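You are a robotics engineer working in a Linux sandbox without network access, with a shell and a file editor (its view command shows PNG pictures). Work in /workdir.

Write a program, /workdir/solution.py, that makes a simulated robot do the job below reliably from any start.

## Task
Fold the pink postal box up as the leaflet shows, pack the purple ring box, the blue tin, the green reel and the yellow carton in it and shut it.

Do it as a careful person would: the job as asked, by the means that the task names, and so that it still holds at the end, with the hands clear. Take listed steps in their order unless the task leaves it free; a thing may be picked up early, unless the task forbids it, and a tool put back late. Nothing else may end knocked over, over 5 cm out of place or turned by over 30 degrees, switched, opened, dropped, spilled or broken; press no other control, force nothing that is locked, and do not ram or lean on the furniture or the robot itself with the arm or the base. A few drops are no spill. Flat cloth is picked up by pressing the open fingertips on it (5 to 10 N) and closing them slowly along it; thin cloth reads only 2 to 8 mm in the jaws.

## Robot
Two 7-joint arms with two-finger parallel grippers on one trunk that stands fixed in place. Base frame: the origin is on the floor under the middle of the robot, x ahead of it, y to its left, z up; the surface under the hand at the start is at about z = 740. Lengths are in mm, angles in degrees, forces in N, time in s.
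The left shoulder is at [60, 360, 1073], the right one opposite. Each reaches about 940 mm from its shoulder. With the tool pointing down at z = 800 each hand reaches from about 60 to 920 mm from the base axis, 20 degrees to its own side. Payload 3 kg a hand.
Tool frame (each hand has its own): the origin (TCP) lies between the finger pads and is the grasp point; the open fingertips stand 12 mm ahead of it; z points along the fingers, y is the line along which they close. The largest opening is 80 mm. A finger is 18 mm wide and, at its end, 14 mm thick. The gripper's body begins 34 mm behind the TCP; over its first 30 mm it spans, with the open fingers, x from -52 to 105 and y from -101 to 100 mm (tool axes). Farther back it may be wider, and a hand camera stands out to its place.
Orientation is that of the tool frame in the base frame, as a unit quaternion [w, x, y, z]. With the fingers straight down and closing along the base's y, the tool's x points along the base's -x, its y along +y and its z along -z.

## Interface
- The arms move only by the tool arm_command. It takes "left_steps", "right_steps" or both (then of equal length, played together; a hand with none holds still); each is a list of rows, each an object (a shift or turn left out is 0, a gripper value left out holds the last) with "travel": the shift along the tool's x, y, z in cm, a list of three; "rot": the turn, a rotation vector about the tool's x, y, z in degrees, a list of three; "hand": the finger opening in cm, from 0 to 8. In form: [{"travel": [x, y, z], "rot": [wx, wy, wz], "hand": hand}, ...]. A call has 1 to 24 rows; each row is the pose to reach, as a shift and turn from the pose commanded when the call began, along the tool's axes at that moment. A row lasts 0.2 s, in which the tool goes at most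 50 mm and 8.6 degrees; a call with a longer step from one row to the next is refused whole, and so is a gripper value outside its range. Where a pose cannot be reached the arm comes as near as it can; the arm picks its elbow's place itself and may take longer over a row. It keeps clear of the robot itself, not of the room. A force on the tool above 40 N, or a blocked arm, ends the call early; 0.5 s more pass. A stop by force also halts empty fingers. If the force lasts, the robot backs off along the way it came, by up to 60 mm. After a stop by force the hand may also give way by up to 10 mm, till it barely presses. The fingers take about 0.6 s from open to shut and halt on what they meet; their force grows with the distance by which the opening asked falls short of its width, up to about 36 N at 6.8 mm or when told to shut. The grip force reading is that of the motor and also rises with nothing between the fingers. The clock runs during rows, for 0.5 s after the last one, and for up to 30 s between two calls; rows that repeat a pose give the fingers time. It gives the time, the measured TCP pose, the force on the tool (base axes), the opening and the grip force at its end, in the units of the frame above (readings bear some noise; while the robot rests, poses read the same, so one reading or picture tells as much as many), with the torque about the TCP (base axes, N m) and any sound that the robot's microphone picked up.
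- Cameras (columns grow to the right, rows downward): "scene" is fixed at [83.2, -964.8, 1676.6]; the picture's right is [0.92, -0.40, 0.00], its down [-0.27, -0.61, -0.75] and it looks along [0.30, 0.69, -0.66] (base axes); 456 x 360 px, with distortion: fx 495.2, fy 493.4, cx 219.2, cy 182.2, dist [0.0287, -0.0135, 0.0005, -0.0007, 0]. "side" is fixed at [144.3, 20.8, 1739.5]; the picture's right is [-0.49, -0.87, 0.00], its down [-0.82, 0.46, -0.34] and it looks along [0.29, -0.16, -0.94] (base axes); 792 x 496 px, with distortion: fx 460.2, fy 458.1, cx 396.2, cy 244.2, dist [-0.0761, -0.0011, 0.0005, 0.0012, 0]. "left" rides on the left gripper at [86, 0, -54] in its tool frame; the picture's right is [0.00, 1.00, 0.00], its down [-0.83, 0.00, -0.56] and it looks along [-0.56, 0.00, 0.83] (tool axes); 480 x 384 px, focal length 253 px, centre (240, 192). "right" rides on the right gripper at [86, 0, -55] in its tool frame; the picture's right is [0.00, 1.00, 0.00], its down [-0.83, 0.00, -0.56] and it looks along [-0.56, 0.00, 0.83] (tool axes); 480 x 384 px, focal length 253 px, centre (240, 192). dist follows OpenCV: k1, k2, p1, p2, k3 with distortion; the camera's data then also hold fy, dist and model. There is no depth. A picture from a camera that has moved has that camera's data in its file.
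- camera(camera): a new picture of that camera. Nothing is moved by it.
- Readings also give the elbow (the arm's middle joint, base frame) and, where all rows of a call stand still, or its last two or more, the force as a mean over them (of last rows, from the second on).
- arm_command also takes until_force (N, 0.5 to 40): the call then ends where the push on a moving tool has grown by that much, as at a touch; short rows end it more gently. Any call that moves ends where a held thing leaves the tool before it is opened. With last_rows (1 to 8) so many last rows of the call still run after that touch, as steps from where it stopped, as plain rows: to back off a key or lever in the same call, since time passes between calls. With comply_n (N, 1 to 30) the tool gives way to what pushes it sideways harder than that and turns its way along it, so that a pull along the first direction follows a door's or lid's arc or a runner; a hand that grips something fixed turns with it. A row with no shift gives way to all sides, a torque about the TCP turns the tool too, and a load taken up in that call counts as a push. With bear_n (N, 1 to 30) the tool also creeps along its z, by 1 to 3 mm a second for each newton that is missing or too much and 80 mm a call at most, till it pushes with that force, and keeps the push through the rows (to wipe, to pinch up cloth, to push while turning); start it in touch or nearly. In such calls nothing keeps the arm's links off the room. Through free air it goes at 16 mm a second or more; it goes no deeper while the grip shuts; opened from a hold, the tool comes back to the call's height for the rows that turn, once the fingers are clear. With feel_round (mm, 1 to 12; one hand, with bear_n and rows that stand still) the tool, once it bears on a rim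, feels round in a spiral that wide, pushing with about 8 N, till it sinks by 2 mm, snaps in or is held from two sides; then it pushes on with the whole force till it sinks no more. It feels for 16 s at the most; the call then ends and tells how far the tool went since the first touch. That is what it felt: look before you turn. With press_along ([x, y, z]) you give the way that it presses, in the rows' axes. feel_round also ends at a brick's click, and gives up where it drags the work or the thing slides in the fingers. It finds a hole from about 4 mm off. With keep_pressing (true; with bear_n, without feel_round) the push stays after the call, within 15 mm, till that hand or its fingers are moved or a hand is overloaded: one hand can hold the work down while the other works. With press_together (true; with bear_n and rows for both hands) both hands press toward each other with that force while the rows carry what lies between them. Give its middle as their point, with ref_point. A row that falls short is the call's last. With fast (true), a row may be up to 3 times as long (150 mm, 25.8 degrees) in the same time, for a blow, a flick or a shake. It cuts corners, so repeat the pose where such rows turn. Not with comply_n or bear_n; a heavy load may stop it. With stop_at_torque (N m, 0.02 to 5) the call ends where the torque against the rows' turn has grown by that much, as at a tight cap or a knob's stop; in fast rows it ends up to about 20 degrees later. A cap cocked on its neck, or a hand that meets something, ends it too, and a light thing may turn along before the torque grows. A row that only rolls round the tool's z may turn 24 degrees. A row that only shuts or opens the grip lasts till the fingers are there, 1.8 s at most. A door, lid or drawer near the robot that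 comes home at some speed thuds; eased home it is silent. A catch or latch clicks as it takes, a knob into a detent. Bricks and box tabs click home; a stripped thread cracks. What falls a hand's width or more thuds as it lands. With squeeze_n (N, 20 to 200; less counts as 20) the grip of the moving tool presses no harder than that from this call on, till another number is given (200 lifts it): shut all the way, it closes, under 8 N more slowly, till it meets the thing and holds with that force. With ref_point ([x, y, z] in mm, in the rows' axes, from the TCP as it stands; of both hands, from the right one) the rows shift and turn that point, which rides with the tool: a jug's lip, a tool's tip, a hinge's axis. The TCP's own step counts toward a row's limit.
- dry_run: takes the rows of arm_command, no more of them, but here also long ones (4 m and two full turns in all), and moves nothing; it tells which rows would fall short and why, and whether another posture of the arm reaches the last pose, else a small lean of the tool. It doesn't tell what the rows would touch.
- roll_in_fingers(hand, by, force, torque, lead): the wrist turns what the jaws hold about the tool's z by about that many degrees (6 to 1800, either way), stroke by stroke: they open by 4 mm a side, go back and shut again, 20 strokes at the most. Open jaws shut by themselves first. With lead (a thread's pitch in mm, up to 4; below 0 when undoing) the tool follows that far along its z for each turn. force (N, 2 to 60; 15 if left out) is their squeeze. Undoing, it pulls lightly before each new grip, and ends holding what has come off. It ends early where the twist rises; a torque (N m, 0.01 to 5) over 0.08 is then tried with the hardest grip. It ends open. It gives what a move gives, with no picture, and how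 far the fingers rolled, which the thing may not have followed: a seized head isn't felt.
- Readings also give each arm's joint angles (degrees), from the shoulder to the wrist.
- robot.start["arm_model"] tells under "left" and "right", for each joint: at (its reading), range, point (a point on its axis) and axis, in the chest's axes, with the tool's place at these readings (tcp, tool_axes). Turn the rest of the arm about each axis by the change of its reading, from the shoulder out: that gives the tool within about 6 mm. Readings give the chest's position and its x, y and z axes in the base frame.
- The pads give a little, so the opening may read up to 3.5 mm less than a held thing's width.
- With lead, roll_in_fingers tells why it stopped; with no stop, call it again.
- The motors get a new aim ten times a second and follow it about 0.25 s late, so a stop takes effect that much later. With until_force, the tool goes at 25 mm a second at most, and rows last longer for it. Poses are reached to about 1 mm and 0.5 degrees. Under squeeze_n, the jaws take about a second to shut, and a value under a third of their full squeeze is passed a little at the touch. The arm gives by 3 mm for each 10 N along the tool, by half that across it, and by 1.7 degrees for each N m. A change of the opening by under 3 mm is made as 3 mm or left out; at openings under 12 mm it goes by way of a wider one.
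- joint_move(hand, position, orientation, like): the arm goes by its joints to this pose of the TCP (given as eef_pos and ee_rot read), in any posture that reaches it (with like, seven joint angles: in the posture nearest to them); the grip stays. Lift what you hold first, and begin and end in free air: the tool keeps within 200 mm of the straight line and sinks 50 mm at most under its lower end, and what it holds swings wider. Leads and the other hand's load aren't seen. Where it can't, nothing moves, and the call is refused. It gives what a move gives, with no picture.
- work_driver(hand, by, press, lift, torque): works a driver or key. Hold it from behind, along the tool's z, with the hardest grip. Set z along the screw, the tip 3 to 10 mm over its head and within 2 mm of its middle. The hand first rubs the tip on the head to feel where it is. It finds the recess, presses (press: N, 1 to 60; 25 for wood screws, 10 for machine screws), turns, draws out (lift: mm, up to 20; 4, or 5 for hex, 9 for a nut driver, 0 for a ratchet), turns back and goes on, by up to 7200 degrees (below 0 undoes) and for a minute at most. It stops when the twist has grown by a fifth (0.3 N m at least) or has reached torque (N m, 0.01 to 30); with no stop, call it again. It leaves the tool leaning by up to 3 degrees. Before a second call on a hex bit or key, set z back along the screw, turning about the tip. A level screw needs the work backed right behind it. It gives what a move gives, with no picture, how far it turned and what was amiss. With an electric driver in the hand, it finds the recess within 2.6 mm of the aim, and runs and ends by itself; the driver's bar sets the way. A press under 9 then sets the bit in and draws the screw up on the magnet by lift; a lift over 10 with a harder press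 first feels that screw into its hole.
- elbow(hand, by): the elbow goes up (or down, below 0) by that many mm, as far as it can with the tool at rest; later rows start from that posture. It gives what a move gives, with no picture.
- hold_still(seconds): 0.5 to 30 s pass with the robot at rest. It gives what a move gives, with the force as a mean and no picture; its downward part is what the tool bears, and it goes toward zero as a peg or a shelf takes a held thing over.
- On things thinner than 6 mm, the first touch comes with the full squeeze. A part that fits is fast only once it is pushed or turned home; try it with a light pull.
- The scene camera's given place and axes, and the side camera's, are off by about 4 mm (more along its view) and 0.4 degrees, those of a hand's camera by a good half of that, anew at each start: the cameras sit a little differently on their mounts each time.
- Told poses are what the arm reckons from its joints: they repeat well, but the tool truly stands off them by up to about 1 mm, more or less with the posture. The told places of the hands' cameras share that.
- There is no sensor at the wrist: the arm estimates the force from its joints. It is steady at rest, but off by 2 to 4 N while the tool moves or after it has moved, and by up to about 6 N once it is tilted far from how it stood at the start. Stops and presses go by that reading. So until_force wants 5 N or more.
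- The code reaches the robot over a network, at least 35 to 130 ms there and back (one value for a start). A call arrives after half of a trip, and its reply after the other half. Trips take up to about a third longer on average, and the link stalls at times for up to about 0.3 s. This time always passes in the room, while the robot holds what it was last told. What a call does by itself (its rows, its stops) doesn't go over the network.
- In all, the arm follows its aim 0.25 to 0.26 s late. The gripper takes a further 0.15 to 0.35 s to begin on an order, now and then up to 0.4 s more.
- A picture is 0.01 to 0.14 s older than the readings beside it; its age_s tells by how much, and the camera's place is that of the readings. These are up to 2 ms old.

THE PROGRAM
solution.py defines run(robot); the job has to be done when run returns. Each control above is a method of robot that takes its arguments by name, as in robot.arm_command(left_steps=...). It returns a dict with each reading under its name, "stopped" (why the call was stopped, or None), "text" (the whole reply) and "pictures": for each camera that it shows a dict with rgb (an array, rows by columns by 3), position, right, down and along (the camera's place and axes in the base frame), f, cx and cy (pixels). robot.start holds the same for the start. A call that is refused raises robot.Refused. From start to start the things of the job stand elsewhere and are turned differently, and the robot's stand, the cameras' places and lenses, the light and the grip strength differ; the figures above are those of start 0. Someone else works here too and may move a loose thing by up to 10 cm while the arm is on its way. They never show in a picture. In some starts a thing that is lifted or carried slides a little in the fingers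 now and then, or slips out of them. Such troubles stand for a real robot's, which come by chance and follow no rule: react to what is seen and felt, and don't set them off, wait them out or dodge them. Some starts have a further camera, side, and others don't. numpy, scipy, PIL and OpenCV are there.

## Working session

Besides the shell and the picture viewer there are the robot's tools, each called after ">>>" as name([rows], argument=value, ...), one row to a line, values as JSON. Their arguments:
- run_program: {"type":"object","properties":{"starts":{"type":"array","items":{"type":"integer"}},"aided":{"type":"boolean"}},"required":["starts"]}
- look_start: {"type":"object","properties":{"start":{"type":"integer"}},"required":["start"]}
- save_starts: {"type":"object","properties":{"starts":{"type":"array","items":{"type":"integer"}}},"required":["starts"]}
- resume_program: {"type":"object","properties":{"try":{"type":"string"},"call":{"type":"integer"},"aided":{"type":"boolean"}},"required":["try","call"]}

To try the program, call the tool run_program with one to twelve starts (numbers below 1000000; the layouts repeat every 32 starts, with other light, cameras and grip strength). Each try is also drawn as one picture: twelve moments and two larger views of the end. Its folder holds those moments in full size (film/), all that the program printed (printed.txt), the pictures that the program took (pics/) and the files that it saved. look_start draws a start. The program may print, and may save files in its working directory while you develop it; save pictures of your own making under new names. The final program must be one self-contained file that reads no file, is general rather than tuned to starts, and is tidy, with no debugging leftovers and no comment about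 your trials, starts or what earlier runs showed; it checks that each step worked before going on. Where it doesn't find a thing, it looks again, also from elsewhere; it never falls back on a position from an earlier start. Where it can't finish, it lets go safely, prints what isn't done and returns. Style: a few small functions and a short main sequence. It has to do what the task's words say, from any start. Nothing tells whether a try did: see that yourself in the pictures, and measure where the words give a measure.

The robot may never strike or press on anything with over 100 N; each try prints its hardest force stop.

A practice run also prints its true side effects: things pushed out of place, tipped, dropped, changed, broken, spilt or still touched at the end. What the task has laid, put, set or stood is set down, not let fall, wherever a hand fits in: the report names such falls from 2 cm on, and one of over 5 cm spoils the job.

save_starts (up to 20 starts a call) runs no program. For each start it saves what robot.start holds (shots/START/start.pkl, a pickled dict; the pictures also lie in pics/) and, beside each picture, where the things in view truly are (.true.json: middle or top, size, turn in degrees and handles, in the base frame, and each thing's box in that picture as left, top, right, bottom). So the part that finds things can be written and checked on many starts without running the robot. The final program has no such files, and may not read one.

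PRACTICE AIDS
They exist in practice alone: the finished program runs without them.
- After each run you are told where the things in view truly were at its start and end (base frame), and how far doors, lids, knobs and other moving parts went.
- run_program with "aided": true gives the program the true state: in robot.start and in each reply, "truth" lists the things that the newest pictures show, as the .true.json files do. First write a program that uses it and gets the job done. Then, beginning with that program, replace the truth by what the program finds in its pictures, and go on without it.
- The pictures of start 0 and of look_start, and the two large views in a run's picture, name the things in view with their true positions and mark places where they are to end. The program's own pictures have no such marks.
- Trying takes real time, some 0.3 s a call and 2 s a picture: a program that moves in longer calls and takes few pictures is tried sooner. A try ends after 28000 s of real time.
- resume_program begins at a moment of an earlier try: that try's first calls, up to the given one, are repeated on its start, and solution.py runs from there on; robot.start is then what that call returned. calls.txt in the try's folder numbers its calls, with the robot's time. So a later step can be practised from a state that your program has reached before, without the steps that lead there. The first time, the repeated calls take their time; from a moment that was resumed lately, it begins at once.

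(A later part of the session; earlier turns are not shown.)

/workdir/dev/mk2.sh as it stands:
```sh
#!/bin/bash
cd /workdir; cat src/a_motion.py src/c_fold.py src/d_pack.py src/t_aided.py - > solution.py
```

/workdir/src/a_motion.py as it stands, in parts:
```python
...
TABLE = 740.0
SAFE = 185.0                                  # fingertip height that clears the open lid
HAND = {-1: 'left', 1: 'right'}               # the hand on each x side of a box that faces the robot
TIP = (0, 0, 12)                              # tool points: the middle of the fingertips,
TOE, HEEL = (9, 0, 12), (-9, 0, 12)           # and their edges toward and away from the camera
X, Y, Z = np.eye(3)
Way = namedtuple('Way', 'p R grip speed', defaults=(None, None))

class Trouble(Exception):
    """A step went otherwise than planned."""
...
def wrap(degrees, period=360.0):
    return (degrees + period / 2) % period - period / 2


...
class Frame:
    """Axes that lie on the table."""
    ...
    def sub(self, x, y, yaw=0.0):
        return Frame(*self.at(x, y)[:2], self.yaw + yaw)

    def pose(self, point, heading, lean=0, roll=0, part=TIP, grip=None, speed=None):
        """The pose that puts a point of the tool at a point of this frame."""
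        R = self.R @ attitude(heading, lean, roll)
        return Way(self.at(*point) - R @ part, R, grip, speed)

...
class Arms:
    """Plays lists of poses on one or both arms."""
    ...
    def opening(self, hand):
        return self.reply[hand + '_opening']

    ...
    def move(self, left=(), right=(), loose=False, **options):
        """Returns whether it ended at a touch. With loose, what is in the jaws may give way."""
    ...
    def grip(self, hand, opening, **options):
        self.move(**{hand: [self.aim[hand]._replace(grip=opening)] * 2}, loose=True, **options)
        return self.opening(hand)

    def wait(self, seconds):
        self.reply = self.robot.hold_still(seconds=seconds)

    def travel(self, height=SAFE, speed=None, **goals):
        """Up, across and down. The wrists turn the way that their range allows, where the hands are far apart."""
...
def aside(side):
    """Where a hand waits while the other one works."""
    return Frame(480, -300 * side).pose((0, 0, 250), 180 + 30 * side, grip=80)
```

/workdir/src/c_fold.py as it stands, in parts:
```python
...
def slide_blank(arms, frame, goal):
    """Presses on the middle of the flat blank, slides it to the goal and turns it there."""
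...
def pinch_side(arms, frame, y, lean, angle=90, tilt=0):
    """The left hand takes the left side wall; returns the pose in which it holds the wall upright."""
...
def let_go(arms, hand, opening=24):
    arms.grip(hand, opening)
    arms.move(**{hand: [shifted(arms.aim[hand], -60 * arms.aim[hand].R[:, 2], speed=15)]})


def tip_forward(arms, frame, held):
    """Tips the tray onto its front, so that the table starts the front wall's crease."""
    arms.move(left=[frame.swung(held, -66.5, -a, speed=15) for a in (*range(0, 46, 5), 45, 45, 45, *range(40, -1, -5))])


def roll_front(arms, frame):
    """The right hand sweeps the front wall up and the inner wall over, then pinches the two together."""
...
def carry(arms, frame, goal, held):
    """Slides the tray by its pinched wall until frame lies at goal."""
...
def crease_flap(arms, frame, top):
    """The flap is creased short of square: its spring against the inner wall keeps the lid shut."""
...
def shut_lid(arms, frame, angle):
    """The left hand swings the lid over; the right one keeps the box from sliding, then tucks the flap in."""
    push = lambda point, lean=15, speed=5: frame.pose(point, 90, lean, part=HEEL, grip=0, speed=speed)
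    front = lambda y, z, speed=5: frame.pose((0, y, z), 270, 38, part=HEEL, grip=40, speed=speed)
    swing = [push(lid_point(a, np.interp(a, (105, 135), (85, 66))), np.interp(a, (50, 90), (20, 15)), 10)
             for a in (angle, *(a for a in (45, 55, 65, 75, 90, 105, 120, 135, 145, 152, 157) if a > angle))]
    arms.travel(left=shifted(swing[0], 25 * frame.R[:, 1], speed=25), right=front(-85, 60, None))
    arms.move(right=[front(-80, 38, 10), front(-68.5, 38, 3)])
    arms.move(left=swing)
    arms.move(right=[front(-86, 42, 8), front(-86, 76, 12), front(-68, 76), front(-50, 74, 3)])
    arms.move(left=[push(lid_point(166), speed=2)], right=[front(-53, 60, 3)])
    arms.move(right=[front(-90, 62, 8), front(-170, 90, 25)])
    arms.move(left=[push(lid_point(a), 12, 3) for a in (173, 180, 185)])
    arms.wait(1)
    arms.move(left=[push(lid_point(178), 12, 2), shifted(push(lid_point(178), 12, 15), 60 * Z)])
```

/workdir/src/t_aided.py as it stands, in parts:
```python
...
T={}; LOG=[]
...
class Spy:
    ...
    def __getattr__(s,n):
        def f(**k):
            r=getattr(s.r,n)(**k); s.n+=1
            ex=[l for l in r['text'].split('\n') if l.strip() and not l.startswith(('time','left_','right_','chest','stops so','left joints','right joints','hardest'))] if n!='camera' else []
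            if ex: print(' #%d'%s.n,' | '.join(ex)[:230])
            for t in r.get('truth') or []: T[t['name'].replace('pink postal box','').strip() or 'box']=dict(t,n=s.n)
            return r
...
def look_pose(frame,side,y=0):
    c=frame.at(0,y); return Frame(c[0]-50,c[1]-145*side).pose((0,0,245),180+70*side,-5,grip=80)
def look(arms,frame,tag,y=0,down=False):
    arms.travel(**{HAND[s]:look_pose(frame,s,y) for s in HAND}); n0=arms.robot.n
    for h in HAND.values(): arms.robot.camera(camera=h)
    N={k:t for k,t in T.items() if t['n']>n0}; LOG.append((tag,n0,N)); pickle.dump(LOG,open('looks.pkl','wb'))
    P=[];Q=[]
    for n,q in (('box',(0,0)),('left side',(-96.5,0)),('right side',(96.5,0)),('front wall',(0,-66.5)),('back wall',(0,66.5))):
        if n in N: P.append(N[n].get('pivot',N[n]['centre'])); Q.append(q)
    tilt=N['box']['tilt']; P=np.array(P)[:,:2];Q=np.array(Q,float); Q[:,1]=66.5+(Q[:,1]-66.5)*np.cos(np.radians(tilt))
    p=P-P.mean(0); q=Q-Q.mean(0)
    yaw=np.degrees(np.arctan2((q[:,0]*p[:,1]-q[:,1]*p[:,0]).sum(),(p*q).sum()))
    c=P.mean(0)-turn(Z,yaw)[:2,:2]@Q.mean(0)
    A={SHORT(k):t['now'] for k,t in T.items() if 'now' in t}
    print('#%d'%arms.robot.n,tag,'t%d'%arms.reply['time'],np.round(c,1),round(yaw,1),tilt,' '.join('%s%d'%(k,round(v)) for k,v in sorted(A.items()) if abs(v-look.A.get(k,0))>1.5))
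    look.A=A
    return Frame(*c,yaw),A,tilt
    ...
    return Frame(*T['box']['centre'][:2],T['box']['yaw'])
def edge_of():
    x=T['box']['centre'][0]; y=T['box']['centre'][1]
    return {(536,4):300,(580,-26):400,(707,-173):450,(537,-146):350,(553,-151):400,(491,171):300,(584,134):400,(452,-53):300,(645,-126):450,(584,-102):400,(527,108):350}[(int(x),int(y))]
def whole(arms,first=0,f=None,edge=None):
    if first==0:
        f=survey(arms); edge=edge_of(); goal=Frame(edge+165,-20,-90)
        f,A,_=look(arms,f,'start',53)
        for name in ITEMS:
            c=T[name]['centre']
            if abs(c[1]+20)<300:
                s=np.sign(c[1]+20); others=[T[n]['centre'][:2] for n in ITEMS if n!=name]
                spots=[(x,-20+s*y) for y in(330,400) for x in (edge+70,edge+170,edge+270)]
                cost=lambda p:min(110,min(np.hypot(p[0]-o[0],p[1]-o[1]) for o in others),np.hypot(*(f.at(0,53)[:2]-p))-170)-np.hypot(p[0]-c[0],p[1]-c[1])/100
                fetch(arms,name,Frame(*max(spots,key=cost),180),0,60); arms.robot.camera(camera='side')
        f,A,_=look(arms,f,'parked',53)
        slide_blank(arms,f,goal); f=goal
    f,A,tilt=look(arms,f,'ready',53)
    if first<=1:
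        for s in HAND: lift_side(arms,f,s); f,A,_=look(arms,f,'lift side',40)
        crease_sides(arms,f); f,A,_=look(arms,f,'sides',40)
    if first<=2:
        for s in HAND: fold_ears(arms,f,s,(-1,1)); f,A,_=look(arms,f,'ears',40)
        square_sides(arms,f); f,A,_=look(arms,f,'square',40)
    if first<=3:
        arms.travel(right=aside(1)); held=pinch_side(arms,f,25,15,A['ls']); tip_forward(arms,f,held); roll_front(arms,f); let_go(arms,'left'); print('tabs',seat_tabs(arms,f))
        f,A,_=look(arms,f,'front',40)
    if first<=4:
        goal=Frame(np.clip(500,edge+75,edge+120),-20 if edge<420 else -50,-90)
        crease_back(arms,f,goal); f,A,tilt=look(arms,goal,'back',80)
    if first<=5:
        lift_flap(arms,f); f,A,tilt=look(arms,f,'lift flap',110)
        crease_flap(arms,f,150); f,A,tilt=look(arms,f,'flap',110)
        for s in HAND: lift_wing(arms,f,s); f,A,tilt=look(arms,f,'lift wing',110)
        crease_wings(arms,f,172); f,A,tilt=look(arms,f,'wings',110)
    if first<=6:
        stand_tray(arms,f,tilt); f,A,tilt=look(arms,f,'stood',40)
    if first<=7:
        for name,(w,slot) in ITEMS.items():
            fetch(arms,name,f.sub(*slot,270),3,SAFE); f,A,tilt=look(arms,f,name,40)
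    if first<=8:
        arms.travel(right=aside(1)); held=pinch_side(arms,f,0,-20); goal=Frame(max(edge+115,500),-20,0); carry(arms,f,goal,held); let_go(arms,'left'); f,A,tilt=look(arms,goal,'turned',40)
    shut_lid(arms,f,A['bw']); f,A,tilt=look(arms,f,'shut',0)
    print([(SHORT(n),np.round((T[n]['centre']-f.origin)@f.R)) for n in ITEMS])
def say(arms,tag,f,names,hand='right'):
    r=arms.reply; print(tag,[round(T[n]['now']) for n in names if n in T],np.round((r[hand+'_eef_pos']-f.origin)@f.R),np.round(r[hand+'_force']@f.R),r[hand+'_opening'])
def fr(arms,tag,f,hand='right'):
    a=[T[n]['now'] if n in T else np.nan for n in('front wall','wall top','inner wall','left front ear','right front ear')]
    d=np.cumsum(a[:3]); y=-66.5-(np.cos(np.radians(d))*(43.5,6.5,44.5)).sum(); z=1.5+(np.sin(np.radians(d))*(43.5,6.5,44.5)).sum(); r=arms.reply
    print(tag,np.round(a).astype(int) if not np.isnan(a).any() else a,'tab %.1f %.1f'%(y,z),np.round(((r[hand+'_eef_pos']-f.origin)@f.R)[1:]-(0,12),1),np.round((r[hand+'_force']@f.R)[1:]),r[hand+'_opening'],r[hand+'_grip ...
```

View /workdir/pics/m.png

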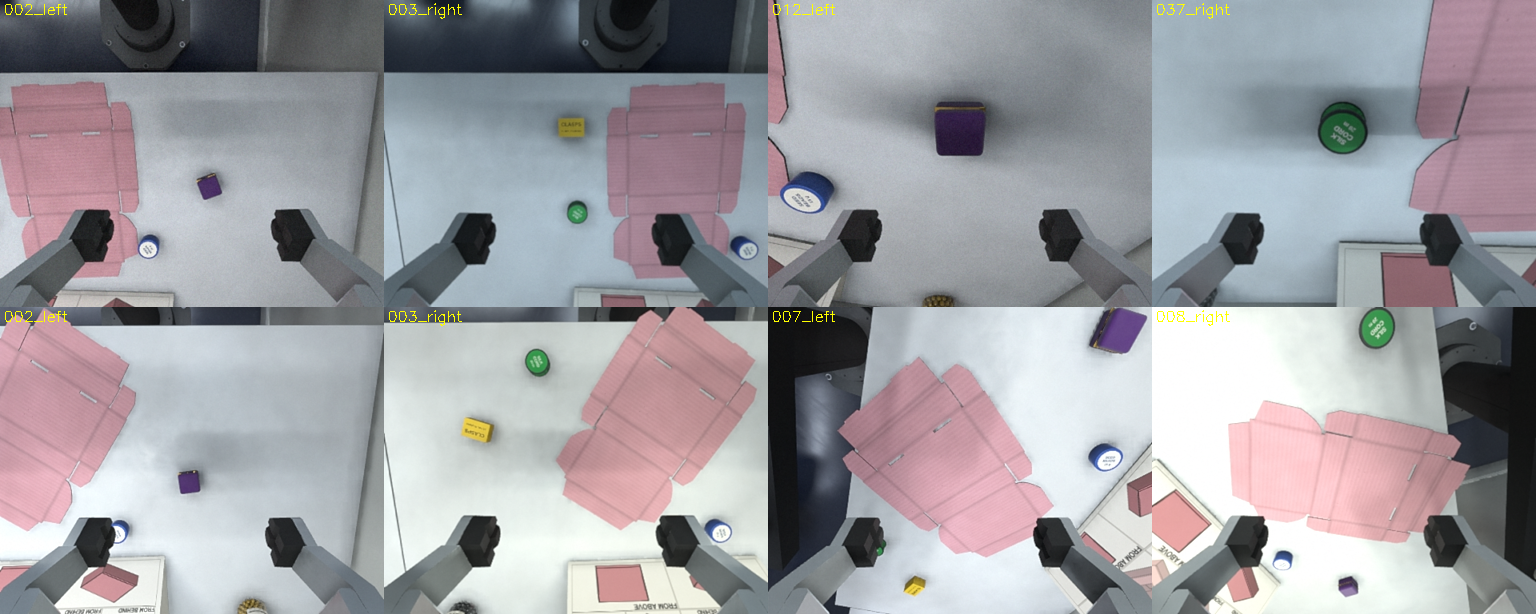

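```bash
cd /workdir; cat > src/d_pack.py <<'E'


# ---------------------------------------------------------------- packing

def side_of(place):
    return -1 if place.origin[1] > MIDDLE else 1


def stretch(place):
    """How far the nearer hand has to lean toward the robot to get at a place."""
    return np.clip((np.hypot(place.origin[0] - 60, abs(place.origin[1]) - 360) - 745) / 3, 0, 25)


def grasp(name, places, either_way):
    """The frame of a grasp that keeps the fingers clear of the other things, and the width that it takes."""
    place, (length, width, _) = places[name], THINGS[name].size
    turns = range(0, 360, 15 if THINGS[name].round else 90)
    grasps = [(place.sub(0, 0, a), length if a % 180 else width) for a in turns if either_way or length == width or a % 180]

    def merit(option):
        room = min([60] + [np.linalg.norm(option[0].at(0, y) - other.origin)
                           for y in (-45, 45) for other in places.values() if other is not place])
        return room - (wrap(option[0].yaw - 180 - 10 * side_of(place)) / 18) ** 2
    return max(grasps, key=merit)


def pick_up(arms, hand, start, width, lean):
    at = lambda z, speed, grip=None: start.pose((0, 0, z), 0, lean, grip=grip, speed=speed)
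    arms.move(**{hand: [at(45, 25, width + 24)]})
    if arms.move(**{hand: [at(5 + lean / 7, 5)]}, until_force=8):
        raise Trouble('a finger landed on something')
    if abs(arms.grip(hand, 0, squeeze_n=20) - width) > 5:
        raise Trouble('the thing is not in the fingers')


def set_down(arms, hand, route, floor, lean):
    """Carries what the hand holds low over the frames of a route and sets it down by touch at the last."""
    at = lambda frame, z, speed: frame.pose((0, 0, z + lean / 7), 0, lean, speed=speed)
    for frame in route:
        arms.travel(60, 30, **{hand: at(frame, 60, 30)})
    arms.move(**{hand: [at(frame, floor + 25, 15)]})
    arms.move(**{hand: [at(frame, floor + 12, 5), at(frame, floor + 3.5, 2)]}, until_force=7)
    let_go(arms, hand, arms.opening(hand) + 9)


def parking_place(name, places, blank, edge):
    """A free place beside the room that the folding needs."""
    def merit(spot):
        x, y, _ = (spot.origin - blank.origin) @ blank.R
        room = [110, 25 + np.hypot(max(abs(x) - 140, 0), max(abs(y - 53) - 215, 0))]
        room += [np.linalg.norm(spot.origin - place.origin) for other, place in places.items() if other != name]
        return min(room) - np.linalg.norm(spot.origin - places[name].origin) / 50
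    side = side_of(places[name])
    return max((Frame(edge + x, MIDDLE - side * y, 180) for x in range(70, 271, 50) for y in (325, 385)), key=merit)
E
python3 - <<'E'
s=open('src/a_motion.py').read()
s=s.replace("SAFE = 185.0 ","MIDDLE = -40.0                                # y of the line on which the box is worked\nSAFE = 185.0 ")
s=s.replace('''Way = namedtuple(''','''Thing = namedtuple('Thing', 'hues size round slot')
THINGS = {'ring box': Thing((255, 305), (42, 42, 30), False, (-36, -23)),
          'tin': Thing((205, 245), (45, 45, 23), True, (-36, 25)),
          'reel': Thing((110, 170), (44, 44, 20), True, (36, 24)),
          'carton': Thing((35, 70), (50, 36, 22), False, (36, -23))}
Way = namedtuple(''')
s=s.replace("Frame(480, -300 * side)","Frame(480, MIDDLE - 310 * side)")
open('src/a_motion.py','w').write(s)
s=open('src/c_fold.py').read()
s=s.replace('''for a in (173, 180, 185)])
    arms.wait(1)''','''for a in (173, 180, 185)])
    arms.wait(8)''')
open('src/c_fold.py','w').write(s)
s=open('src/t_aided.py').read()
s=s.replace("Frame(c[0]-50,c[1]-145*side).pose((0,0,245),180+70*side,-5,grip=80)","Frame(c[0]-50,c[1]-145*side).pose((0,0,240),180+70*side,4,grip=80)")
a=s.index("ITEMS={"); b=s.index("def edge_of")
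s=s[:a]+'''LONG={'ring box':'purple ring box','tin':'blue tin','reel':'green reel','carton':'yellow carton'}
def places(): return {n:Frame(*T[l]['centre'][:2],T[l]['yaw']) for n,l in LONG.items()}
def snap(arms,tag,hands=('left','right')):
    n0=arms.robot.n
    for h in hands: arms.robot.camera(camera=h)
    LOG.append((tag,n0,{k:t for k,t in T.items() if t['n']>n0})); pickle.dump(LOG,open('looks.pkl','wb'))
def fetch(arms,name,route,floor):
    for k in range(4):
        P=places(); side=side_of(P[name]); hand=HAND[side]; start,w=grasp(name,P,floor==0); lean=stretch(start) if floor==0 else 0
        arms.travel(**{HAND[-side]:aside(-side)}); arms.travel(**{hand:start.pose((0,0,110),0,lean,grip=80)}); snap(arms,'hover '+name,[hand])
        if np.linalg.norm(places()[name].origin-P[name].origin)>3: print('moved',name); continue
        try:
            pick_up(arms,hand,start,w,lean); R=route(start,w); set_down(arms,hand,R,floor,lean); snap(arms,'put '+name,[hand]); return
        except Trouble as e: print(name,e); let_go(arms,hand,70); arms.robot.camera(camera=hand); arms.robot.camera(camera='scene')
def survey(arms):
    arms.travel(**{HAND[s]:Frame(520,-220*s).pose((0,0,330),180,-22,grip=80) for s in HAND}); snap(arms,'survey')
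    arms.robot.camera(camera='scene'); f=Frame(*T['box']['centre'][:2],T['box']['yaw']); c=f.at(0,53)
    arms.travel(**{HAND[s]:Frame(min(c[0]+40,720),c[1]-150*s).pose((0,0,280),180+140*s,-10,grip=80) for s in HAND}); snap(arms,'survey2')
    return f
'''+s[b:]
a=s.index("def whole("); b=s.index("    if first<=1:")
s=s[:a]+'''def whole(arms,first=0,f=None,edge=None):
    if first==0:
        f=survey(arms); edge=edge_of(); goal=Frame(edge+165,MIDDLE,-90)
        f,A,_=look(arms,f,'start',53)
        for name in THINGS:
            P=places()
            if abs(P[name].origin[1]-MIDDLE)<295 or stretch(P[name])>5:
                spot=parking_place(name,P,f,edge); fetch(arms,name,lambda st,w:[spot.sub(0,0,0 if w==THINGS[name].size[0] else 90*side_of(spot))],0)
        f,A,_=look(arms,f,'parked',53)
        for k in range(4):
            if np.linalg.norm(f.origin-goal.origin)<12 and abs(wrap(f.yaw+90))<5: break
            slide_blank(arms,f,goal); f,A,_=look(arms,goal,'slid',53)
    else: f,A,tilt=look(arms,f,'ready',53)
'''+s[b:]
s=s.replace("Frame(np.clip(500,edge+75,edge+120),-20 if edge<420 else -50,-90)","Frame(np.clip(500,edge+75,edge+120),MIDDLE,-90)").replace("crease_flap(arms,f,150)","crease_flap(arms,f,146)")
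a=s.index("    if first<=7:"); b=s.index("def say(")
s=s[:a]+'''    if first<=7:
        for name,t in THINGS.items():
            fetch(arms,name,lambda st,w:[f.sub(side_of(st)*240,t.slot[1],270),f.sub(*t.slot,270)],3); f,A,tilt=look(arms,f,name,40)
    if first<=8:
        arms.travel(right=aside(1)); held=pinch_side(arms,f,0,-20); goal=Frame(max(edge+115,500),MIDDLE,0); carry(arms,f,goal,held); let_go(arms,'left'); f,A,tilt=look(arms,goal,'turned',40)
    shut_lid(arms,f,A['bw']); f,A,tilt=look(arms,f,'shut',0)
    print([(n,np.round((p.origin-f.origin)@f.R)[:2].tolist()) for n,p in places().items()])
'''+s[b:]
s=s.replace("print('#%d'%arms.robot.n,tag,'t%d'%arms.reply['time'],np.round(c,1),round(yaw,1),tilt,","print('#%d'%arms.robot.n,tag,*np.round(c).astype(int),round(yaw),tilt,")
s=s.replace("if ex: print(' #%d'%s.n,' | '.join(ex)[:230])","if ex and 'as much as was asked' not in ex[0]: print(' #%d'%s.n,' | '.join(ex)[:150])")
open('src/t_aided.py','w').write(s)
E
dev/mk2.sh <<'E'
def run(robot):
    arms=Arms(Spy(robot))
    try: whole(arms)
    except Trouble as e:
        import traceback; print('TROUBLE',e,[(x.name,x.lineno) for x in traceback.extract_tb(e.__traceback__)][1:]); look(arms,Frame(*T['box']['centre'][:2],T['box']['yaw']),'trouble')
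E
```

```text
(no output)
```

>>> run_program(starts=[0,13,16,27], aided=true)

```text
start 0: the program ran to its end; ended at 188 s after 80 calls; force stops 0; side effects: none; picture: runs/056_start0/film.png
truly, at the start (base frame, mm): pink postal box middle [536.0, 4.0, 741.0], turned 148.0 degrees; purple ring box middle [364.0, 81.0, 755.0], turned -113.0 degrees; pink postal box inside top [536.0, 2.0, 743.0], turned 148.0 degrees; blue tin middle [540.0, 237.0, 751.0], turned 20.0 degrees; green reel middle [667.0, -336.0, 750.0], turned 29.0 degrees; yellow carton middle [492.0, -375.0, 751.0], turned 89.0 degrees; pink postal box inner wall middle [608.0, 121.0, 741.0], turned to 0.0 degrees (shut 90.0, open 0.0); pink postal box wall top middle [596.0, 100.0, 741.0], turned to -0.0 degrees (shut 90.0, open 0.0); pink postal box front wall middle [583.0, 79.0, 741.0], turned to -0.0 degrees (shut 90.0, open 0.0); pink postal box right front ear middle [483.0, 143.0, 741.0], turned to -0.0 degrees (shut 90.0, open 0.0); pink postal box left front ear middle [684.0, 19.0, 741.0], turned to -0.0 degrees (shut 90.0, open 0.0); pink postal box left lid wing middle [537.0, -201.0, 741.0], turned to 0.0 degrees (shut 90.0, open 0.0); pink postal box right side middle [436.0, 66.0, 741.0], turned to 0.0 degrees (shut 90.0, open 0.0); pink postal box lid flap middle [406.0, -209.0, 741.0], turned to 0.0 degrees (shut 90.0, open 0.0); pink postal box lid middle [447.0, -142.0, 741.0], turned to -0.0 degrees (shut 90.0, open 0.0); pink postal box left side middle [637.0, -58.0, 741.0], turned to 0.0 degrees (shut 90.0, open 0.0)
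truly, at the end (base frame, mm): pink postal box middle [501.0, -4.0, 742.0], turned -165.0 degrees; purple ring box middle [371.0, 285.0, 755.0], turned -90.0 degrees; pink postal box inside top [501.0, -5.0, 743.0], turned -165.0 degrees; blue tin middle [571.0, 285.0, 751.0], turned 30.0 degrees; green reel middle [667.0, -336.0, 750.0], turned 29.0 degrees; yellow carton middle [492.0, -375.0, 751.0], turned 89.0 degrees; pink postal box inner wall middle [465.0, 129.0, 742.0], turned to -0.0 degrees (shut 90.0, open 0.0); pink postal box wall top middle [471.0, 106.0, 742.0], turned to -0.0 degrees (shut 90.0, open 0.0); pink postal box right back ear middle [410.0, -119.0, 742.0], turned to 0.0 degrees (shut 90.0, open 0.0); pink postal box right lid wing middle [442.0, -200.0, 742.0], turned to 0.0 degrees (shut 90.0, open 0.0); pink postal box front wall middle [478.0, 81.0, 742.0], turned to 0.0 degrees (shut 90.0, open 0.0); pink postal box back wall middle [524.0, -89.0, 741.0], turned to -0.0 degrees (shut 90.0, open 0.0); pink postal box lid middle [545.0, -169.0, 742.0], turned to 0.0 degrees (shut 90.0, open 0.0); pink postal box right front ear middle [363.0, 53.0, 742.0], turned to 0.0 degrees (shut 90.0, open 0.0); pink postal box right side middle [387.0, -34.0, 742.0], turned to 0.0 degrees (shut 90.0, open 0.0); pink postal box left front ear middle [590.0, 114.0, 747.0], turned to 0.0 degrees (shut 90.0, open 0.0)
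truly, parts that move: pink postal box inner wall turns from 90 (shut) to 0 (open) degrees: 0 at the start, 0 to 0 on the way, -0 at the end; pink postal box wall top turns from 90 (shut) to 0 (open) degrees: -0 at the start, -0 to -0 on the way, -0 at the end; pink postal box front wall turns from 90 (shut) to 0 (open) degrees: -0 at the start, -0 to -0 on the way, 0 at the end; pink postal box right front ear turns from 90 (shut) to 0 (open) degrees: -0 at the start, -0 to -0 on the way, 0 at the end; pink postal box left front ear turns from 90 (shut) to 0 (open) degrees: -0 at the start, -0 to -0 on the way, 0 at the end; pink postal box left lid wing turns from 90 (shut) to 0 (open) degrees: 0 at the start, 0 to 0.1 on the way, 0.1 at the end; pink postal box right side turns from 90 (shut) to 0 (open) degrees: 0 at the start, 0 to 0 on the way, 0 at the end; pink postal box lid flap turns from 90 (shut) to 0 (open) degrees: 0 at the start, 0 to 0 on the way, 0 at the end
#11 start 536 4 149 0 
#38 parked 536 4 149 0 
#45 slid 524 -7 163 0 
#52 slid 517 -6 176 0 
#59 slid 507 -5 -174 0 
#66 slid 501 -3 -165 0 
#74 lift side 501 -4 -165 0 ls16
 #76 right hand out of reach, approached as far as the arm can: row 3 (row 3: joint 3, 7 at its end (1 is at the shoulder); short by 21.0 mm and 1.0 degree
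TROUBLE a pose is out of reach [('whole', 524), ('lift_side', 200), ('lift_edge', 191), ('travel', 151), ('move', 130)]
#80 trouble 501 -4 -165 0

start 13: the program ran to its end; ended at 120 s after 61 calls; force stops 1, the hardest at 40 N; side effects: none; picture: runs/056_start13/film.png
truly, at the start (base frame, mm): pink postal box middle [707.0, -173.0, 741.0], turned 49.0 degrees; purple ring box middle [695.0, 125.0, 755.0], turned 155.0 degrees; pink postal box inside top [705.0, -172.0, 743.0], turned 49.0 degrees; blue tin middle [719.0, 204.0, 751.0], turned 45.0 degrees; green reel middle [628.0, -411.0, 750.0], turned 49.0 degrees; yellow carton middle [539.0, -349.0, 751.0], turned 173.0 degrees; pink postal box lid flap middle [517.0, -10.0, 741.0], turned to 0.0 degrees (shut 90.0, open 0.0); pink postal box left back ear middle [563.0, -205.0, 741.0], turned to 0.0 degrees (shut 90.0, open 0.0); pink postal box right lid wing middle [645.0, 22.0, 741.0], turned to 0.0 degrees (shut 90.0, open 0.0); pink postal box left lid wing middle [504.0, -141.0, 741.0], turned to 0.0 degrees (shut 90.0, open 0.0); pink postal box lid middle [577.0, -61.0, 741.0], turned to -0.0 degrees (shut 90.0, open 0.0); pink postal box left side middle [629.0, -263.0, 741.0], turned to 0.0 degrees (shut 90.0, open 0.0); pink postal box right back ear middle [717.0, -27.0, 741.0], turned to 0.0 degrees (shut 90.0, open 0.0); pink postal box back wall middle [640.0, -115.0, 741.0], turned to -0.0 degrees (shut 90.0, open 0.0); pink postal box left front ear middle [698.0, -321.0, 741.0], turned to -0.0 degrees (shut 90.0, open 0.0); pink postal box right side middle [784.0, -84.0, 741.0], turned to 0.0 degrees (shut 90.0, open 0.0)
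truly, at the end (base frame, mm): pink postal box middle [674.0, -115.0, 742.0], turned 28.0 degrees; purple ring box middle [621.0, 284.0, 755.0], turned 90.0 degrees; pink postal box inside top [674.0, -114.0, 743.0], turned 28.0 degrees; blue tin middle [720.0, 346.0, 751.0], turned 45.0 degrees; green reel middle [628.0, -411.0, 750.0], turned 49.0 degrees; yellow carton middle [539.0, -349.0, 751.0], turned 173.0 degrees; pink postal box left front ear middle [612.0, -250.0, 742.0], turned to 0.0 degrees (shut 90.0, open 0.0); pink postal box lid middle [595.0, 37.0, 742.0], turned to -0.0 degrees (shut 90.0, open 0.0); pink postal box back wall middle [633.0, -37.0, 742.0], turned to -0.0 degrees (shut 90.0, open 0.0); pink postal box right lid wing middle [689.0, 89.0, 742.0], turned to 0.1 degrees (shut 90.0, open 0.0); pink postal box lid flap middle [559.0, 106.0, 742.0], turned to 0.0 degrees (shut 90.0, open 0.0); pink postal box left side middle [570.0, -170.0, 742.0], turned to 0.0 degrees (shut 90.0, open 0.0); pink postal box wall top middle [727.0, -215.0, 742.0], turned to 0.0 degrees (shut 90.0, open 0.0); pink postal box front wall middle [715.0, -193.0, 742.0], turned to 0.0 degrees (shut 90.0, open 0.0); pink postal box right back ear middle [738.0, 17.0, 742.0], turned to 0.1 degrees (shut 90.0, open 0.0); pink postal box inner wall middle [738.0, -237.0, 742.0], turned to 0.0 degrees (shut 90.0, open 0.0)
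truly, parts that move: pink postal box lid flap turns from 90 (shut) to 0 (open) degrees: 0 at the start, 0 to 0 on the way, 0 at the end; pink postal box left back ear turns from 90 (shut) to 0 (open) degrees: 0 at the start, 0 to 0 on the way, 0 at the end; pink postal box right lid wing turns from 90 (shut) to 0 (open) degrees: 0 at the start, 0 to 0.1 on the way, 0.1 at the end; pink postal box left lid wing turns from 90 (shut) to 0 (open) degrees: 0 at the start, 0 to 0.1 on the way, 0.1 at the end; pink postal box lid turns from 90 (shut) to 0 (open) degrees: -0 at the start, -0 to -0 on the way, -0 at the end; pink postal box left side turns from 90 (shut) to 0 (open) degrees: 0 at the start, 0 to 0 on the way, 0 at the end; pink postal box right back ear turns from 90 (shut) to 0 (open) degrees: 0 at the start, 0 to 0.1 on the way, 0.1 at the end; pink postal box back wall turns from 90 (shut) to 0 (open) degrees: -0 at the start, -0 to -0 on the way, -0 at the end
#11 start 707 -173 49 0 
tin a finger landed on something
#48 parked 707 -173 49 0 
#55 slid 670 -122 28 0 
 #58 stopped in row 9 (right hand): the force on the tool passed its limit at 40 N (the readings are from after the stop); the commanded pose is now the me
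TROUBLE stopped in row 9 (right hand): the force on the tool passed its limit at 40 N (the readings are from after the stop); the commanded pose is now the measured one [('whole', 521), ('slide_blank', 180), ('move', 128)]
#61 trouble 674 -115 28 0

start 16: the program ran to its end; ended at 691 s after 290 calls; force stops 0; side effects: none; picture: runs/056_start16/film.png
truly, at the start (base frame, mm): pink postal box middle [537.0, -146.0, 741.0], turned -94.0 degrees; purple ring box middle [636.0, 58.0, 755.0], turned 116.0 degrees; pink postal box inside top [538.0, -146.0, 743.0], turned -94.0 degrees; blue tin middle [612.0, 184.0, 751.0], turned 28.0 degrees; green reel middle [546.0, -335.0, 750.0], turned -8.0 degrees; yellow carton middle [645.0, -336.0, 751.0], turned -37.0 degrees; pink postal box right front ear middle [438.0, -257.0, 741.0], turned to -0.0 degrees (shut 90.0, open 0.0); pink postal box right side middle [528.0, -264.0, 741.0], turned to 0.0 degrees (shut 90.0, open 0.0); pink postal box front wall middle [448.0, -140.0, 741.0], turned to -0.0 degrees (shut 90.0, open 0.0); pink postal box wall top middle [424.0, -138.0, 741.0], turned to -0.0 degrees (shut 90.0, open 0.0); pink postal box inner wall middle [399.0, -136.0, 741.0], turned to 0.0 degrees (shut 90.0, open 0.0); pink postal box right back ear middle [615.0, -270.0, 741.0], turned to 0.0 degrees (shut 90.0, open 0.0); pink postal box left side middle [545.0, -28.0, 741.0], turned to 0.0 degrees (shut 90.0, open 0.0); pink postal box back wall middle [625.0, -153.0, 741.0], turned to -0.0 degrees (shut 90.0, open 0.0); pink postal box left back ear middle [633.0, -35.0, 741.0], turned to 0.0 degrees (shut 90.0, open 0.0); pink postal box left front ear middle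 [455.0, -22.0, 741.0], turned to -0.0 degrees (shut 90.0, open 0.0)
truly, at the end (base frame, mm): pink postal box middle [497.0, -79.0, 741.0], turned -1.0 degrees; purple ring box middle [463.0, -118.0, 758.0], turned 175.0 degrees; pink postal box inside top [498.0, -77.0, 743.0], turned -1.0 degrees; blue tin middle [465.0, -73.0, 754.0], turned 154.0 degrees; green reel middle [538.0, -79.0, 753.0], turned 70.0 degrees; yellow carton middle [534.0, -119.0, 754.0], turned -3.0 degrees; pink postal box lid flap middle [498.0, -25.0, 914.0], turned to 60.6 degrees (shut 90.0, open 0.0); pink postal box lid middle [498.0, -7.0, 845.0], turned to 13.9 degrees (shut 90.0, open 0.0); pink postal box left lid wing middle [397.0, -19.0, 847.0], turned to 56.6 degrees (shut 90.0, open 0.0); pink postal box inner wall middle [496.0, -164.0, 791.0], turned to 59.1 degrees (shut 90.0, open 0.0); pink postal box wall top middle [496.0, -179.0, 773.0], turned to 36.2 degrees (shut 90.0, open 0.0); pink postal box left front ear middle [414.0, -144.0, 773.0], turned to 82.7 degrees (shut 90.0, open 0.0); pink postal box front wall middle [496.0, -162.0, 756.0], turned to 40.8 degrees (shut 90.0, open 0.0); pink postal box right lid wing middle [605.0, -14.0, 848.0], turned to 20.7 degrees (shut 90.0, open 0.0); pink postal box right front ear middle [579.0, -143.0, 773.0], turned to 89.9 degrees (shut 90.0, open 0.0); pink postal box left back ear middle [413.0, -19.0, 771.0], turned to 101.0 degrees (shut 90.0, open 0.0)
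truly, parts that move: pink postal box right front ear turns from 90 (shut) to 0 (open) degrees: -0 at the start, -0 to 161.2 on the way, 89.9 at the end; pink postal box right side turns from 90 (shut) to 0 (open) degrees: 0 at the start, 0 to 132.1 on the way, 77.9 at the end; pink postal box front wall turns from 90 (shut) to 0 (open) degrees: -0 at the start, -0 to 91.7 on the way, 40.8 at the end; pink postal box wall top turns from 90 (shut) to 0 (open) degrees: -0 at the start, -0 to 69.9 on the way, 36.2 at the end; pink postal box inner wall turns from 90 (shut) to 0 (open) degrees: 0 at the start, 0 to 110.7 on the way, 59.1 at the end; pink postal box right back ear turns from 90 (shut) to 0 (open) degrees: 0 at the start, 0 to 170 on the way, 102.4 at the end; pink postal box left side turns from 90 (shut) to 0 (open) degrees: 0 at the start, 0 to 131.8 on the way, 61.3 at the end; pink postal box back wall turns from 90 (shut) to 0 (open) degrees: -0 at the start, -0.1 to 133.2 on the way, 94.8 at the end
#11 start 537 -146 -94 0 
#38 parked 537 -146 -94 0 
#44 slid 526 -57 -93 0 
#50 slid 518 -42 -93 0 
#58 lift side 519 -42 -93 0 ls15
#66 lift side 519 -41 -93 0 rs14
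#75 sides 520 -42 -92 0 ls78 rs78
#88 ears 520 -42 -92 0 lbe89 lfe88 ls74
 #91 the right forearm leant on something, up to 5 N
#101 ears 521 -39 -93 0 ls78 rbe92 rfe93 rs73
#106 square 521 -38 -93 0 rs78
tabs False
 #123 heard: thud
#125 front 527 -133 -98 0 fw52 iw65 rfe88 wt41
#139 back 474 -40 -91 36 bw36
#147 lift flap 472 -38 -92 36 lf13
#156 flap 472 -37 -92 36 lf76
#164 lift wing 472 -37 -92 36 llw10
#172 lift wing 473 -37 -92 36 rlw9
#182 wings 467 5 -89 33 bw34 llw70 rlw28
#193 stood 467 5 -89 0 
ring box the thing is not in the fingers
#219 ring box 467 5 -89 0 
#235 tin 467 5 -89 0 
#251 reel 467 5 -89 0 
#267 carton 467 5 -89 0 
#277 turned 498 -38 0 0 
#290 shut 497 -79 0 0 bw95 fw41 iw59 lbe101 lf61 lfe83 lid14 llw57 ls61 rbe102 rfe90 rlw21 wt36
[('ring box', [-34.0, -39.0]), ('tin', [-32.0, 6.0]), ('reel', [41.0, -0.0]), ('carton', [37.0, -40.0])]

start 27: the program ran to its end; ended at 390 s after 149 calls; force stops 0; side effects: none; picture: runs/056_start27/film.png
truly, at the start (base frame, mm): pink postal box middle [584.0, 134.0, 741.0], turned -101.0 degrees; purple ring box middle [779.0, 333.0, 755.0], turned -43.0 degrees; pink postal box inside top [586.0, 134.0, 743.0], turned -101.0 degrees; blue tin middle [560.0, 361.0, 751.0], turned 158.0 degrees; green reel middle [574.0, -98.0, 750.0], turned 113.0 degrees; yellow carton middle [801.0, -105.0, 751.0], turned 117.0 degrees; pink postal box left front ear middle [518.0, 267.0, 741.0], turned to -0.0 degrees (shut 90.0, open 0.0); pink postal box left side middle [606.0, 250.0, 741.0], turned to 0.0 degrees (shut 90.0, open 0.0); pink postal box right back ear middle [648.0, 2.0, 741.0], turned to 0.0 degrees (shut 90.0, open 0.0); pink postal box front wall middle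 [497.0, 151.0, 741.0], turned to -0.0 degrees (shut 90.0, open 0.0); pink postal box wall top middle [473.0, 156.0, 741.0], turned to -0.0 degrees (shut 90.0, open 0.0); pink postal box inner wall middle [449.0, 160.0, 741.0], turned to 0.0 degrees (shut 90.0, open 0.0); pink postal box right lid wing middle [734.0, -5.0, 741.0], turned to 0.0 degrees (shut 90.0, open 0.0); pink postal box right side middle [562.0, 18.0, 741.0], turned to 0.0 degrees (shut 90.0, open 0.0); pink postal box left back ear middle [692.0, 233.0, 741.0], turned to 0.0 degrees (shut 90.0, open 0.0); pink postal box right front ear middle [473.0, 35.0, 741.0], turned to -0.0 degrees (shut 90.0, open 0.0)
truly, at the end (base frame, mm): pink postal box middle [507.0, -41.0, 741.0], turned -89.0 degrees; purple ring box middle [779.0, 333.0, 755.0], turned -43.0 degrees; pink postal box inside top [509.0, -41.0, 743.0], turned -89.0 degrees; blue tin middle [560.0, 361.0, 751.0], turned 158.0 degrees; green reel middle [570.0, -365.0, 750.0], turned 106.0 degrees; yellow carton middle [668.0, -425.0, 751.0], turned 90.0 degrees; pink postal box left side middle [506.0, 55.0, 763.0], turned to 90.4 degrees (shut 90.0, open 0.0); pink postal box right side middle [508.0, -138.0, 763.0], turned to 88.7 degrees (shut 90.0, open 0.0); pink postal box left back ear middle [570.0, 31.0, 763.0], turned to 87.0 degrees (shut 90.0, open 0.0); pink postal box right back ear middle [572.0, -113.0, 763.0], turned to 88.1 degrees (shut 90.0, open 0.0); pink postal box left lid wing middle [665.0, 69.0, 795.0], turned to 0.9 degrees (shut 90.0, open 0.0); pink postal box left front ear middle [443.0, 27.0, 763.0], turned to 89.6 degrees (shut 90.0, open 0.0); pink postal box right front ear middle [444.0, -112.0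, 764.0], turned to 89.5 degrees (shut 90.0, open 0.0); pink postal box right lid wing middle [668.0, -147.0, 795.0], turned to 0.2 degrees (shut 90.0, open 0.0); pink postal box wall top middle [443.0, -42.0, 785.0], turned to 79.5 degrees (shut 90.0, open 0.0); pink postal box inner wall middle [447.0, -42.0, 765.0], turned to 99.4 degrees (shut 90.0, open 0.0)
truly, parts that move: pink postal box left front ear turns from 90 (shut) to 0 (open) degrees: -0 at the start, -0 to 152.5 on the way, 89.6 at the end; pink postal box left side turns from 90 (shut) to 0 (open) degrees: 0 at the start, 0 to 133.2 on the way, 90.4 at the end; pink postal box right back ear turns from 90 (shut) to 0 (open) degrees: 0 at the start, 0 to 154.4 on the way, 88.1 at the end; pink postal box front wall turns from 90 (shut) to 0 (open) degrees: -0 at the start, -0 to 91.7 on the way, 89.4 at the end; pink postal box wall top turns from 90 (shut) to 0 (open) degrees: -0 at the start, -0 to 86.6 on the way, 79.5 at the end; pink postal box inner wall turns from 90 (shut) to 0 (open) degrees: 0 at the start, 0 to 109.8 on the way, 99.4 at the end; pink postal box right lid wing turns from 90 (shut) to 0 (open) degrees: 0 at the start, 0 to 0.2 on the way, 0.2 at the end; pink postal box right side turns from 90 (shut) to 0 (open) degrees: 0 at the start, 0 to 132.2 on the way, 88.7 at the end
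#11 start 584 134 -101 0 
#39 parked 584 134 -101 0 
#46 slid 573 11 -100 0 
#52 slid 568 -21 -98 0 
#58 slid 566 -29 -97 0 
#64 slid 567 -33 -96 0 
#72 lift side 567 -34 -96 0 ls14
#80 lift side 569 -33 -96 0 rs14
#89 sides 569 -33 -96 0 ls79 rs78
#102 ears 570 -32 -96 0 lbe88 lfe88 ls75
#115 ears 570 -32 -96 0 ls79 rbe90 rfe89 rs74
#120 square 571 -32 -96 0 rs78
 #135 heard: click, click
tabs True
#139 front 573 -35 -97 0 fw89 iw99 lfe90 ls89 rs89 wt80
 #145 left hand out of reach, approached as far as the arm can: row 12 (row 12: the arm is stretched; short by 3.0 mm and 2.0 degrees)
TROUBLE a pose is out of reach [('whole', 534), ('crease_back', 335), ('move', 130)]
#149 trouble 507 -41 -89 0 bw82 ls90
```

```bash
cd /workdir
dev/mk2.sh <<'E'
def run(robot):
    arms=Arms(Spy(robot)); arms.travel(right=aside(1)); f=Frame(584,134,-101)
    def where():
        arms.robot.camera(camera='scene'); return np.array(T['box']['centre'][:2]),T['box']['yaw']
    c,_=where()
    for z,v,g,lean,roll,d in ((-1,12,80,0,0,-40),(1.5,12,80,0,0,-40),(-5,12,80,0,0,-40),(-1,3,80,0,0,-40),(-1,12,0,0,0,40),(-1,12,80,20,0,40),(-1,12,80,-20,0,-40),(2,12,0,0,15,40)):
        at=lambda dy,z,v=None:Frame(c[0],c[1]+dy).pose((0,0,z),180,lean,roll,part=TOE if lean>0 else HEEL if lean<0 else TIP,grip=g,speed=v)
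        arms.travel(40,left=at(0,20)); arms.move(left=[at(0,8,6),at(0,z,3),at(0,z),at(0,z)]); f0=arms.reply['left_force']
        arms.move(left=[at(d,z,v)]); f1=arms.reply['left_force']; p=arms.reply['left_eef_pos']-at(0,z).p
        arms.move(left=[at(d,20,5)]); c2,yaw=where(); print(z,v,g,lean,roll,d,'moved',c2-c,yaw,f0,f1,np.round(p,1)); c=c2
E
```

```text
(no output)
```

>>> resume_program(try="056_start27", call=39, aided=true)

```text
start 27: the program ran to its end; ended at 134 s after 42 calls; force stops 0; side effects: none; picture: runs/057_start27/film.png
truly, at the start (base frame, mm): pink postal box middle [584.0, 134.0, 741.0], turned -101.0 degrees; purple ring box middle [779.0, 333.0, 755.0], turned -43.0 degrees; pink postal box inside top [586.0, 134.0, 743.0], turned -101.0 degrees; blue tin middle [560.0, 361.0, 751.0], turned 158.0 degrees; green reel middle [574.0, -98.0, 750.0], turned 113.0 degrees; yellow carton middle [801.0, -105.0, 751.0], turned 117.0 degrees; pink postal box left front ear middle [518.0, 267.0, 741.0], turned to -0.0 degrees (shut 90.0, open 0.0); pink postal box left side middle [606.0, 250.0, 741.0], turned to 0.0 degrees (shut 90.0, open 0.0); pink postal box right back ear middle [648.0, 2.0, 741.0], turned to 0.0 degrees (shut 90.0, open 0.0); pink postal box front wall middle [497.0, 151.0, 741.0], turned to -0.0 degrees (shut 90.0, open 0.0); pink postal box wall top middle [473.0, 156.0, 741.0], turned to -0.0 degrees (shut 90.0, open 0.0); pink postal box inner wall middle [449.0, 160.0, 741.0], turned to 0.0 degrees (shut 90.0, open 0.0); pink postal box right lid wing middle [734.0, -5.0, 741.0], turned to 0.0 degrees (shut 90.0, open 0.0); pink postal box right side middle [562.0, 18.0, 741.0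], turned to 0.0 degrees (shut 90.0, open 0.0); pink postal box left back ear middle [692.0, 233.0, 741.0], turned to 0.0 degrees (shut 90.0, open 0.0); pink postal box right front ear middle [473.0, 35.0, 741.0], turned to -0.0 degrees (shut 90.0, open 0.0)
truly, at the end (base frame, mm): pink postal box middle [591.0, 107.0, 742.0], turned -101.0 degrees; purple ring box middle [779.0, 333.0, 755.0], turned -43.0 degrees; pink postal box inside top [592.0, 107.0, 743.0], turned -101.0 degrees; blue tin middle [560.0, 361.0, 751.0], turned 158.0 degrees; green reel middle [570.0, -365.0, 750.0], turned 106.0 degrees; yellow carton middle [668.0, -425.0, 751.0], turned 90.0 degrees; pink postal box front wall middle [504.0, 124.0, 742.0], turned to 0.0 degrees (shut 90.0, open 0.0); pink postal box back wall middle [677.0, 90.0, 742.0], turned to -0.0 degrees (shut 90.0, open 0.0); pink postal box wall top middle [479.0, 128.0, 742.0], turned to 0.0 degrees (shut 90.0, open 0.0); pink postal box left side middle [613.0, 223.0, 742.0], turned to 0.0 degrees (shut 90.0, open 0.0); pink postal box right side middle [568.0, -9.0, 742.0], turned to 0.0 degrees (shut 90.0, open 0.0); pink postal box inner wall middle [456.0, 133.0, 742.0], turned to 0.0 degrees (shut 90.0, open 0.0); pink postal box left front ear middle [524.0, 240.0, 742.0], turned to 0.0 degrees (shut 90.0, open 0.0); pink postal box left back ear middle [699.0, 206.0, 742.0], turned to 0.0 degrees (shut 90.0, open 0.0); pink postal box right front ear middle [480.0, 8.0, 742.0], turned to 0.0 degrees (shut 90.0, open 0.0); pink postal box right back ear middle [654.0, -25.0, 742.0], turned to 0.1 degrees (shut 90.0, open 0.0)
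truly, parts that move: pink postal box left front ear turns from 90 (shut) to 0 (open) degrees: -0 at the start, -0 to -0 on the way, 0 at the end; pink postal box left side turns from 90 (shut) to 0 (open) degrees: 0 at the start, 0 to 0 on the way, 0 at the end; pink postal box right back ear turns from 90 (shut) to 0 (open) degrees: 0 at the start, 0 to 0.1 on the way, 0.1 at the end; pink postal box front wall turns from 90 (shut) to 0 (open) degrees: -0 at the start, -0 to -0 on the way, 0 at the end; pink postal box wall top turns from 90 (shut) to 0 (open) degrees: -0 at the start, -0 to -0 on the way, 0 at the end; pink postal box inner wall turns from 90 (shut) to 0 (open) degrees: 0 at the start, 0 to 0 on the way, 0 at the end; pink postal box right lid wing turns from 90 (shut) to 0 (open) degrees: 0 at the start, 0 to 0 on the way, 0 at the end; pink postal box right side turns from 90 (shut) to 0 (open) degrees: 0 at the start, 0 to 0 on the way, 0 at the end
-1 12 80 0 0 -40 moved [  1. -30.] -99.0 [-3.5, 1.1, 9.9] [-1.2, 4.4, 9.6] [  0.8 -39.9   4. ]
1.5 12 80 0 0 -40 moved [  0. -12.] -98.0 [-2.6, -0.6, 5.8] [-0.2, 1.3, 3.6] [ -0.7 -40.7   1.3]
-5 12 80 0 0 -40 moved [  2. -32.] -97.0 [-4.7, 2.3, 18.6] [0.3, 7.3, 16.3] [  2.2 -39.2   7.9]
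-1 3 80 0 0 -40 moved [  1. -28.] -97.0 [-4.0, 0.7, 10.5] [-1.6, 1.9, 8.4] [  1.  -40.7   3.9]
-1 12 0 0 0 40 moved [ 1. 37.] -99.0 [-3.0, 1.3, 10.8] [-0.7, -4.3, 10.3] [ 0.4 36.9  4.1]
-1 12 80 20 0 40 moved [ 0. 32.] -101.0 [-1.2, 1.1, 8.4] [-0.9, -3.1, 8.3] [-0.4 36.8  3.7]
-1 12 80 -20 0 -40 moved [  1. -31.] -99.0 [-3.9, -0.1, 9.1] [-1.3, 4.9, 10.1] [  1.  -40.3   3.7]
2 12 0 0 15 40 moved [ 1. 37.] -101.0 [-2.1, 0.1, 11.0] [-0.3, -3.5, 7.2] [ 0.2 37.6  3.7]
```

```bash
cd /workdir; sed -n '106,126p' runs/056_start16/calls.txt | tr '\n' ';'; dev/mk2.sh <<'E'
def run(robot):
    arms=Arms(Spy(robot)); f=Frame(521,-38,-93); f,A,_=look(arms,f,'square',40)
    def st(tag,h='right'): print('  ',T['box']['centre'],T['box']['yaw'],T['box']['tilt'],np.round(((arms.reply[h+'_eef_pos']-f.origin)@f.R)[0]),round((arms.reply[h+'_force']@f.R)[0]),end=' '); fr(arms,tag,f,h)
    arms.travel(right=aside(1)); held=pinch_side(arms,f,25,15,A['ls']); st('pinch','left'); tip_forward(arms,f,held); st('tip','left'); roll_front(arms,f); st('rolled'); let_go(arms,'left'); st('free')
    at=lambda z,v=None:f.pose((-72,-62,z),180,12,grip=0,speed=v)
    arms.move(left=[at(80)]*3+[at(54,8)]); st('over','left')
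    for z in (46,40): arms.move(left=[at(z,2)]); st(z,'left'); st(z)
    arms.robot.camera(camera='left');arms.robot.camera(camera='right')
    arms.grip('right',14); st('open','left')
E
```

```text
106 266.8 s camera;107 270.1 s arm_command;108 277.7 s arm_command;109 279.4 s arm_command;110 280.8 s arm_command;111 285.7 s arm_command;112 291.4 s arm_command;113 296.8 s arm_command;114 300.2 s arm_command;115 305.3 s arm_command;116 306.4 s arm_command;117 307.8 s arm_command;118 309.2 s arm_command;119 314.5 s arm_command;120 315.3 s arm_command;121 317.2 s arm_command;122 319.4 s arm_command;123 322.5 s arm_command;124 322.6 s camera;125 322.6 s camera;126 326.0 s arm_command;
```

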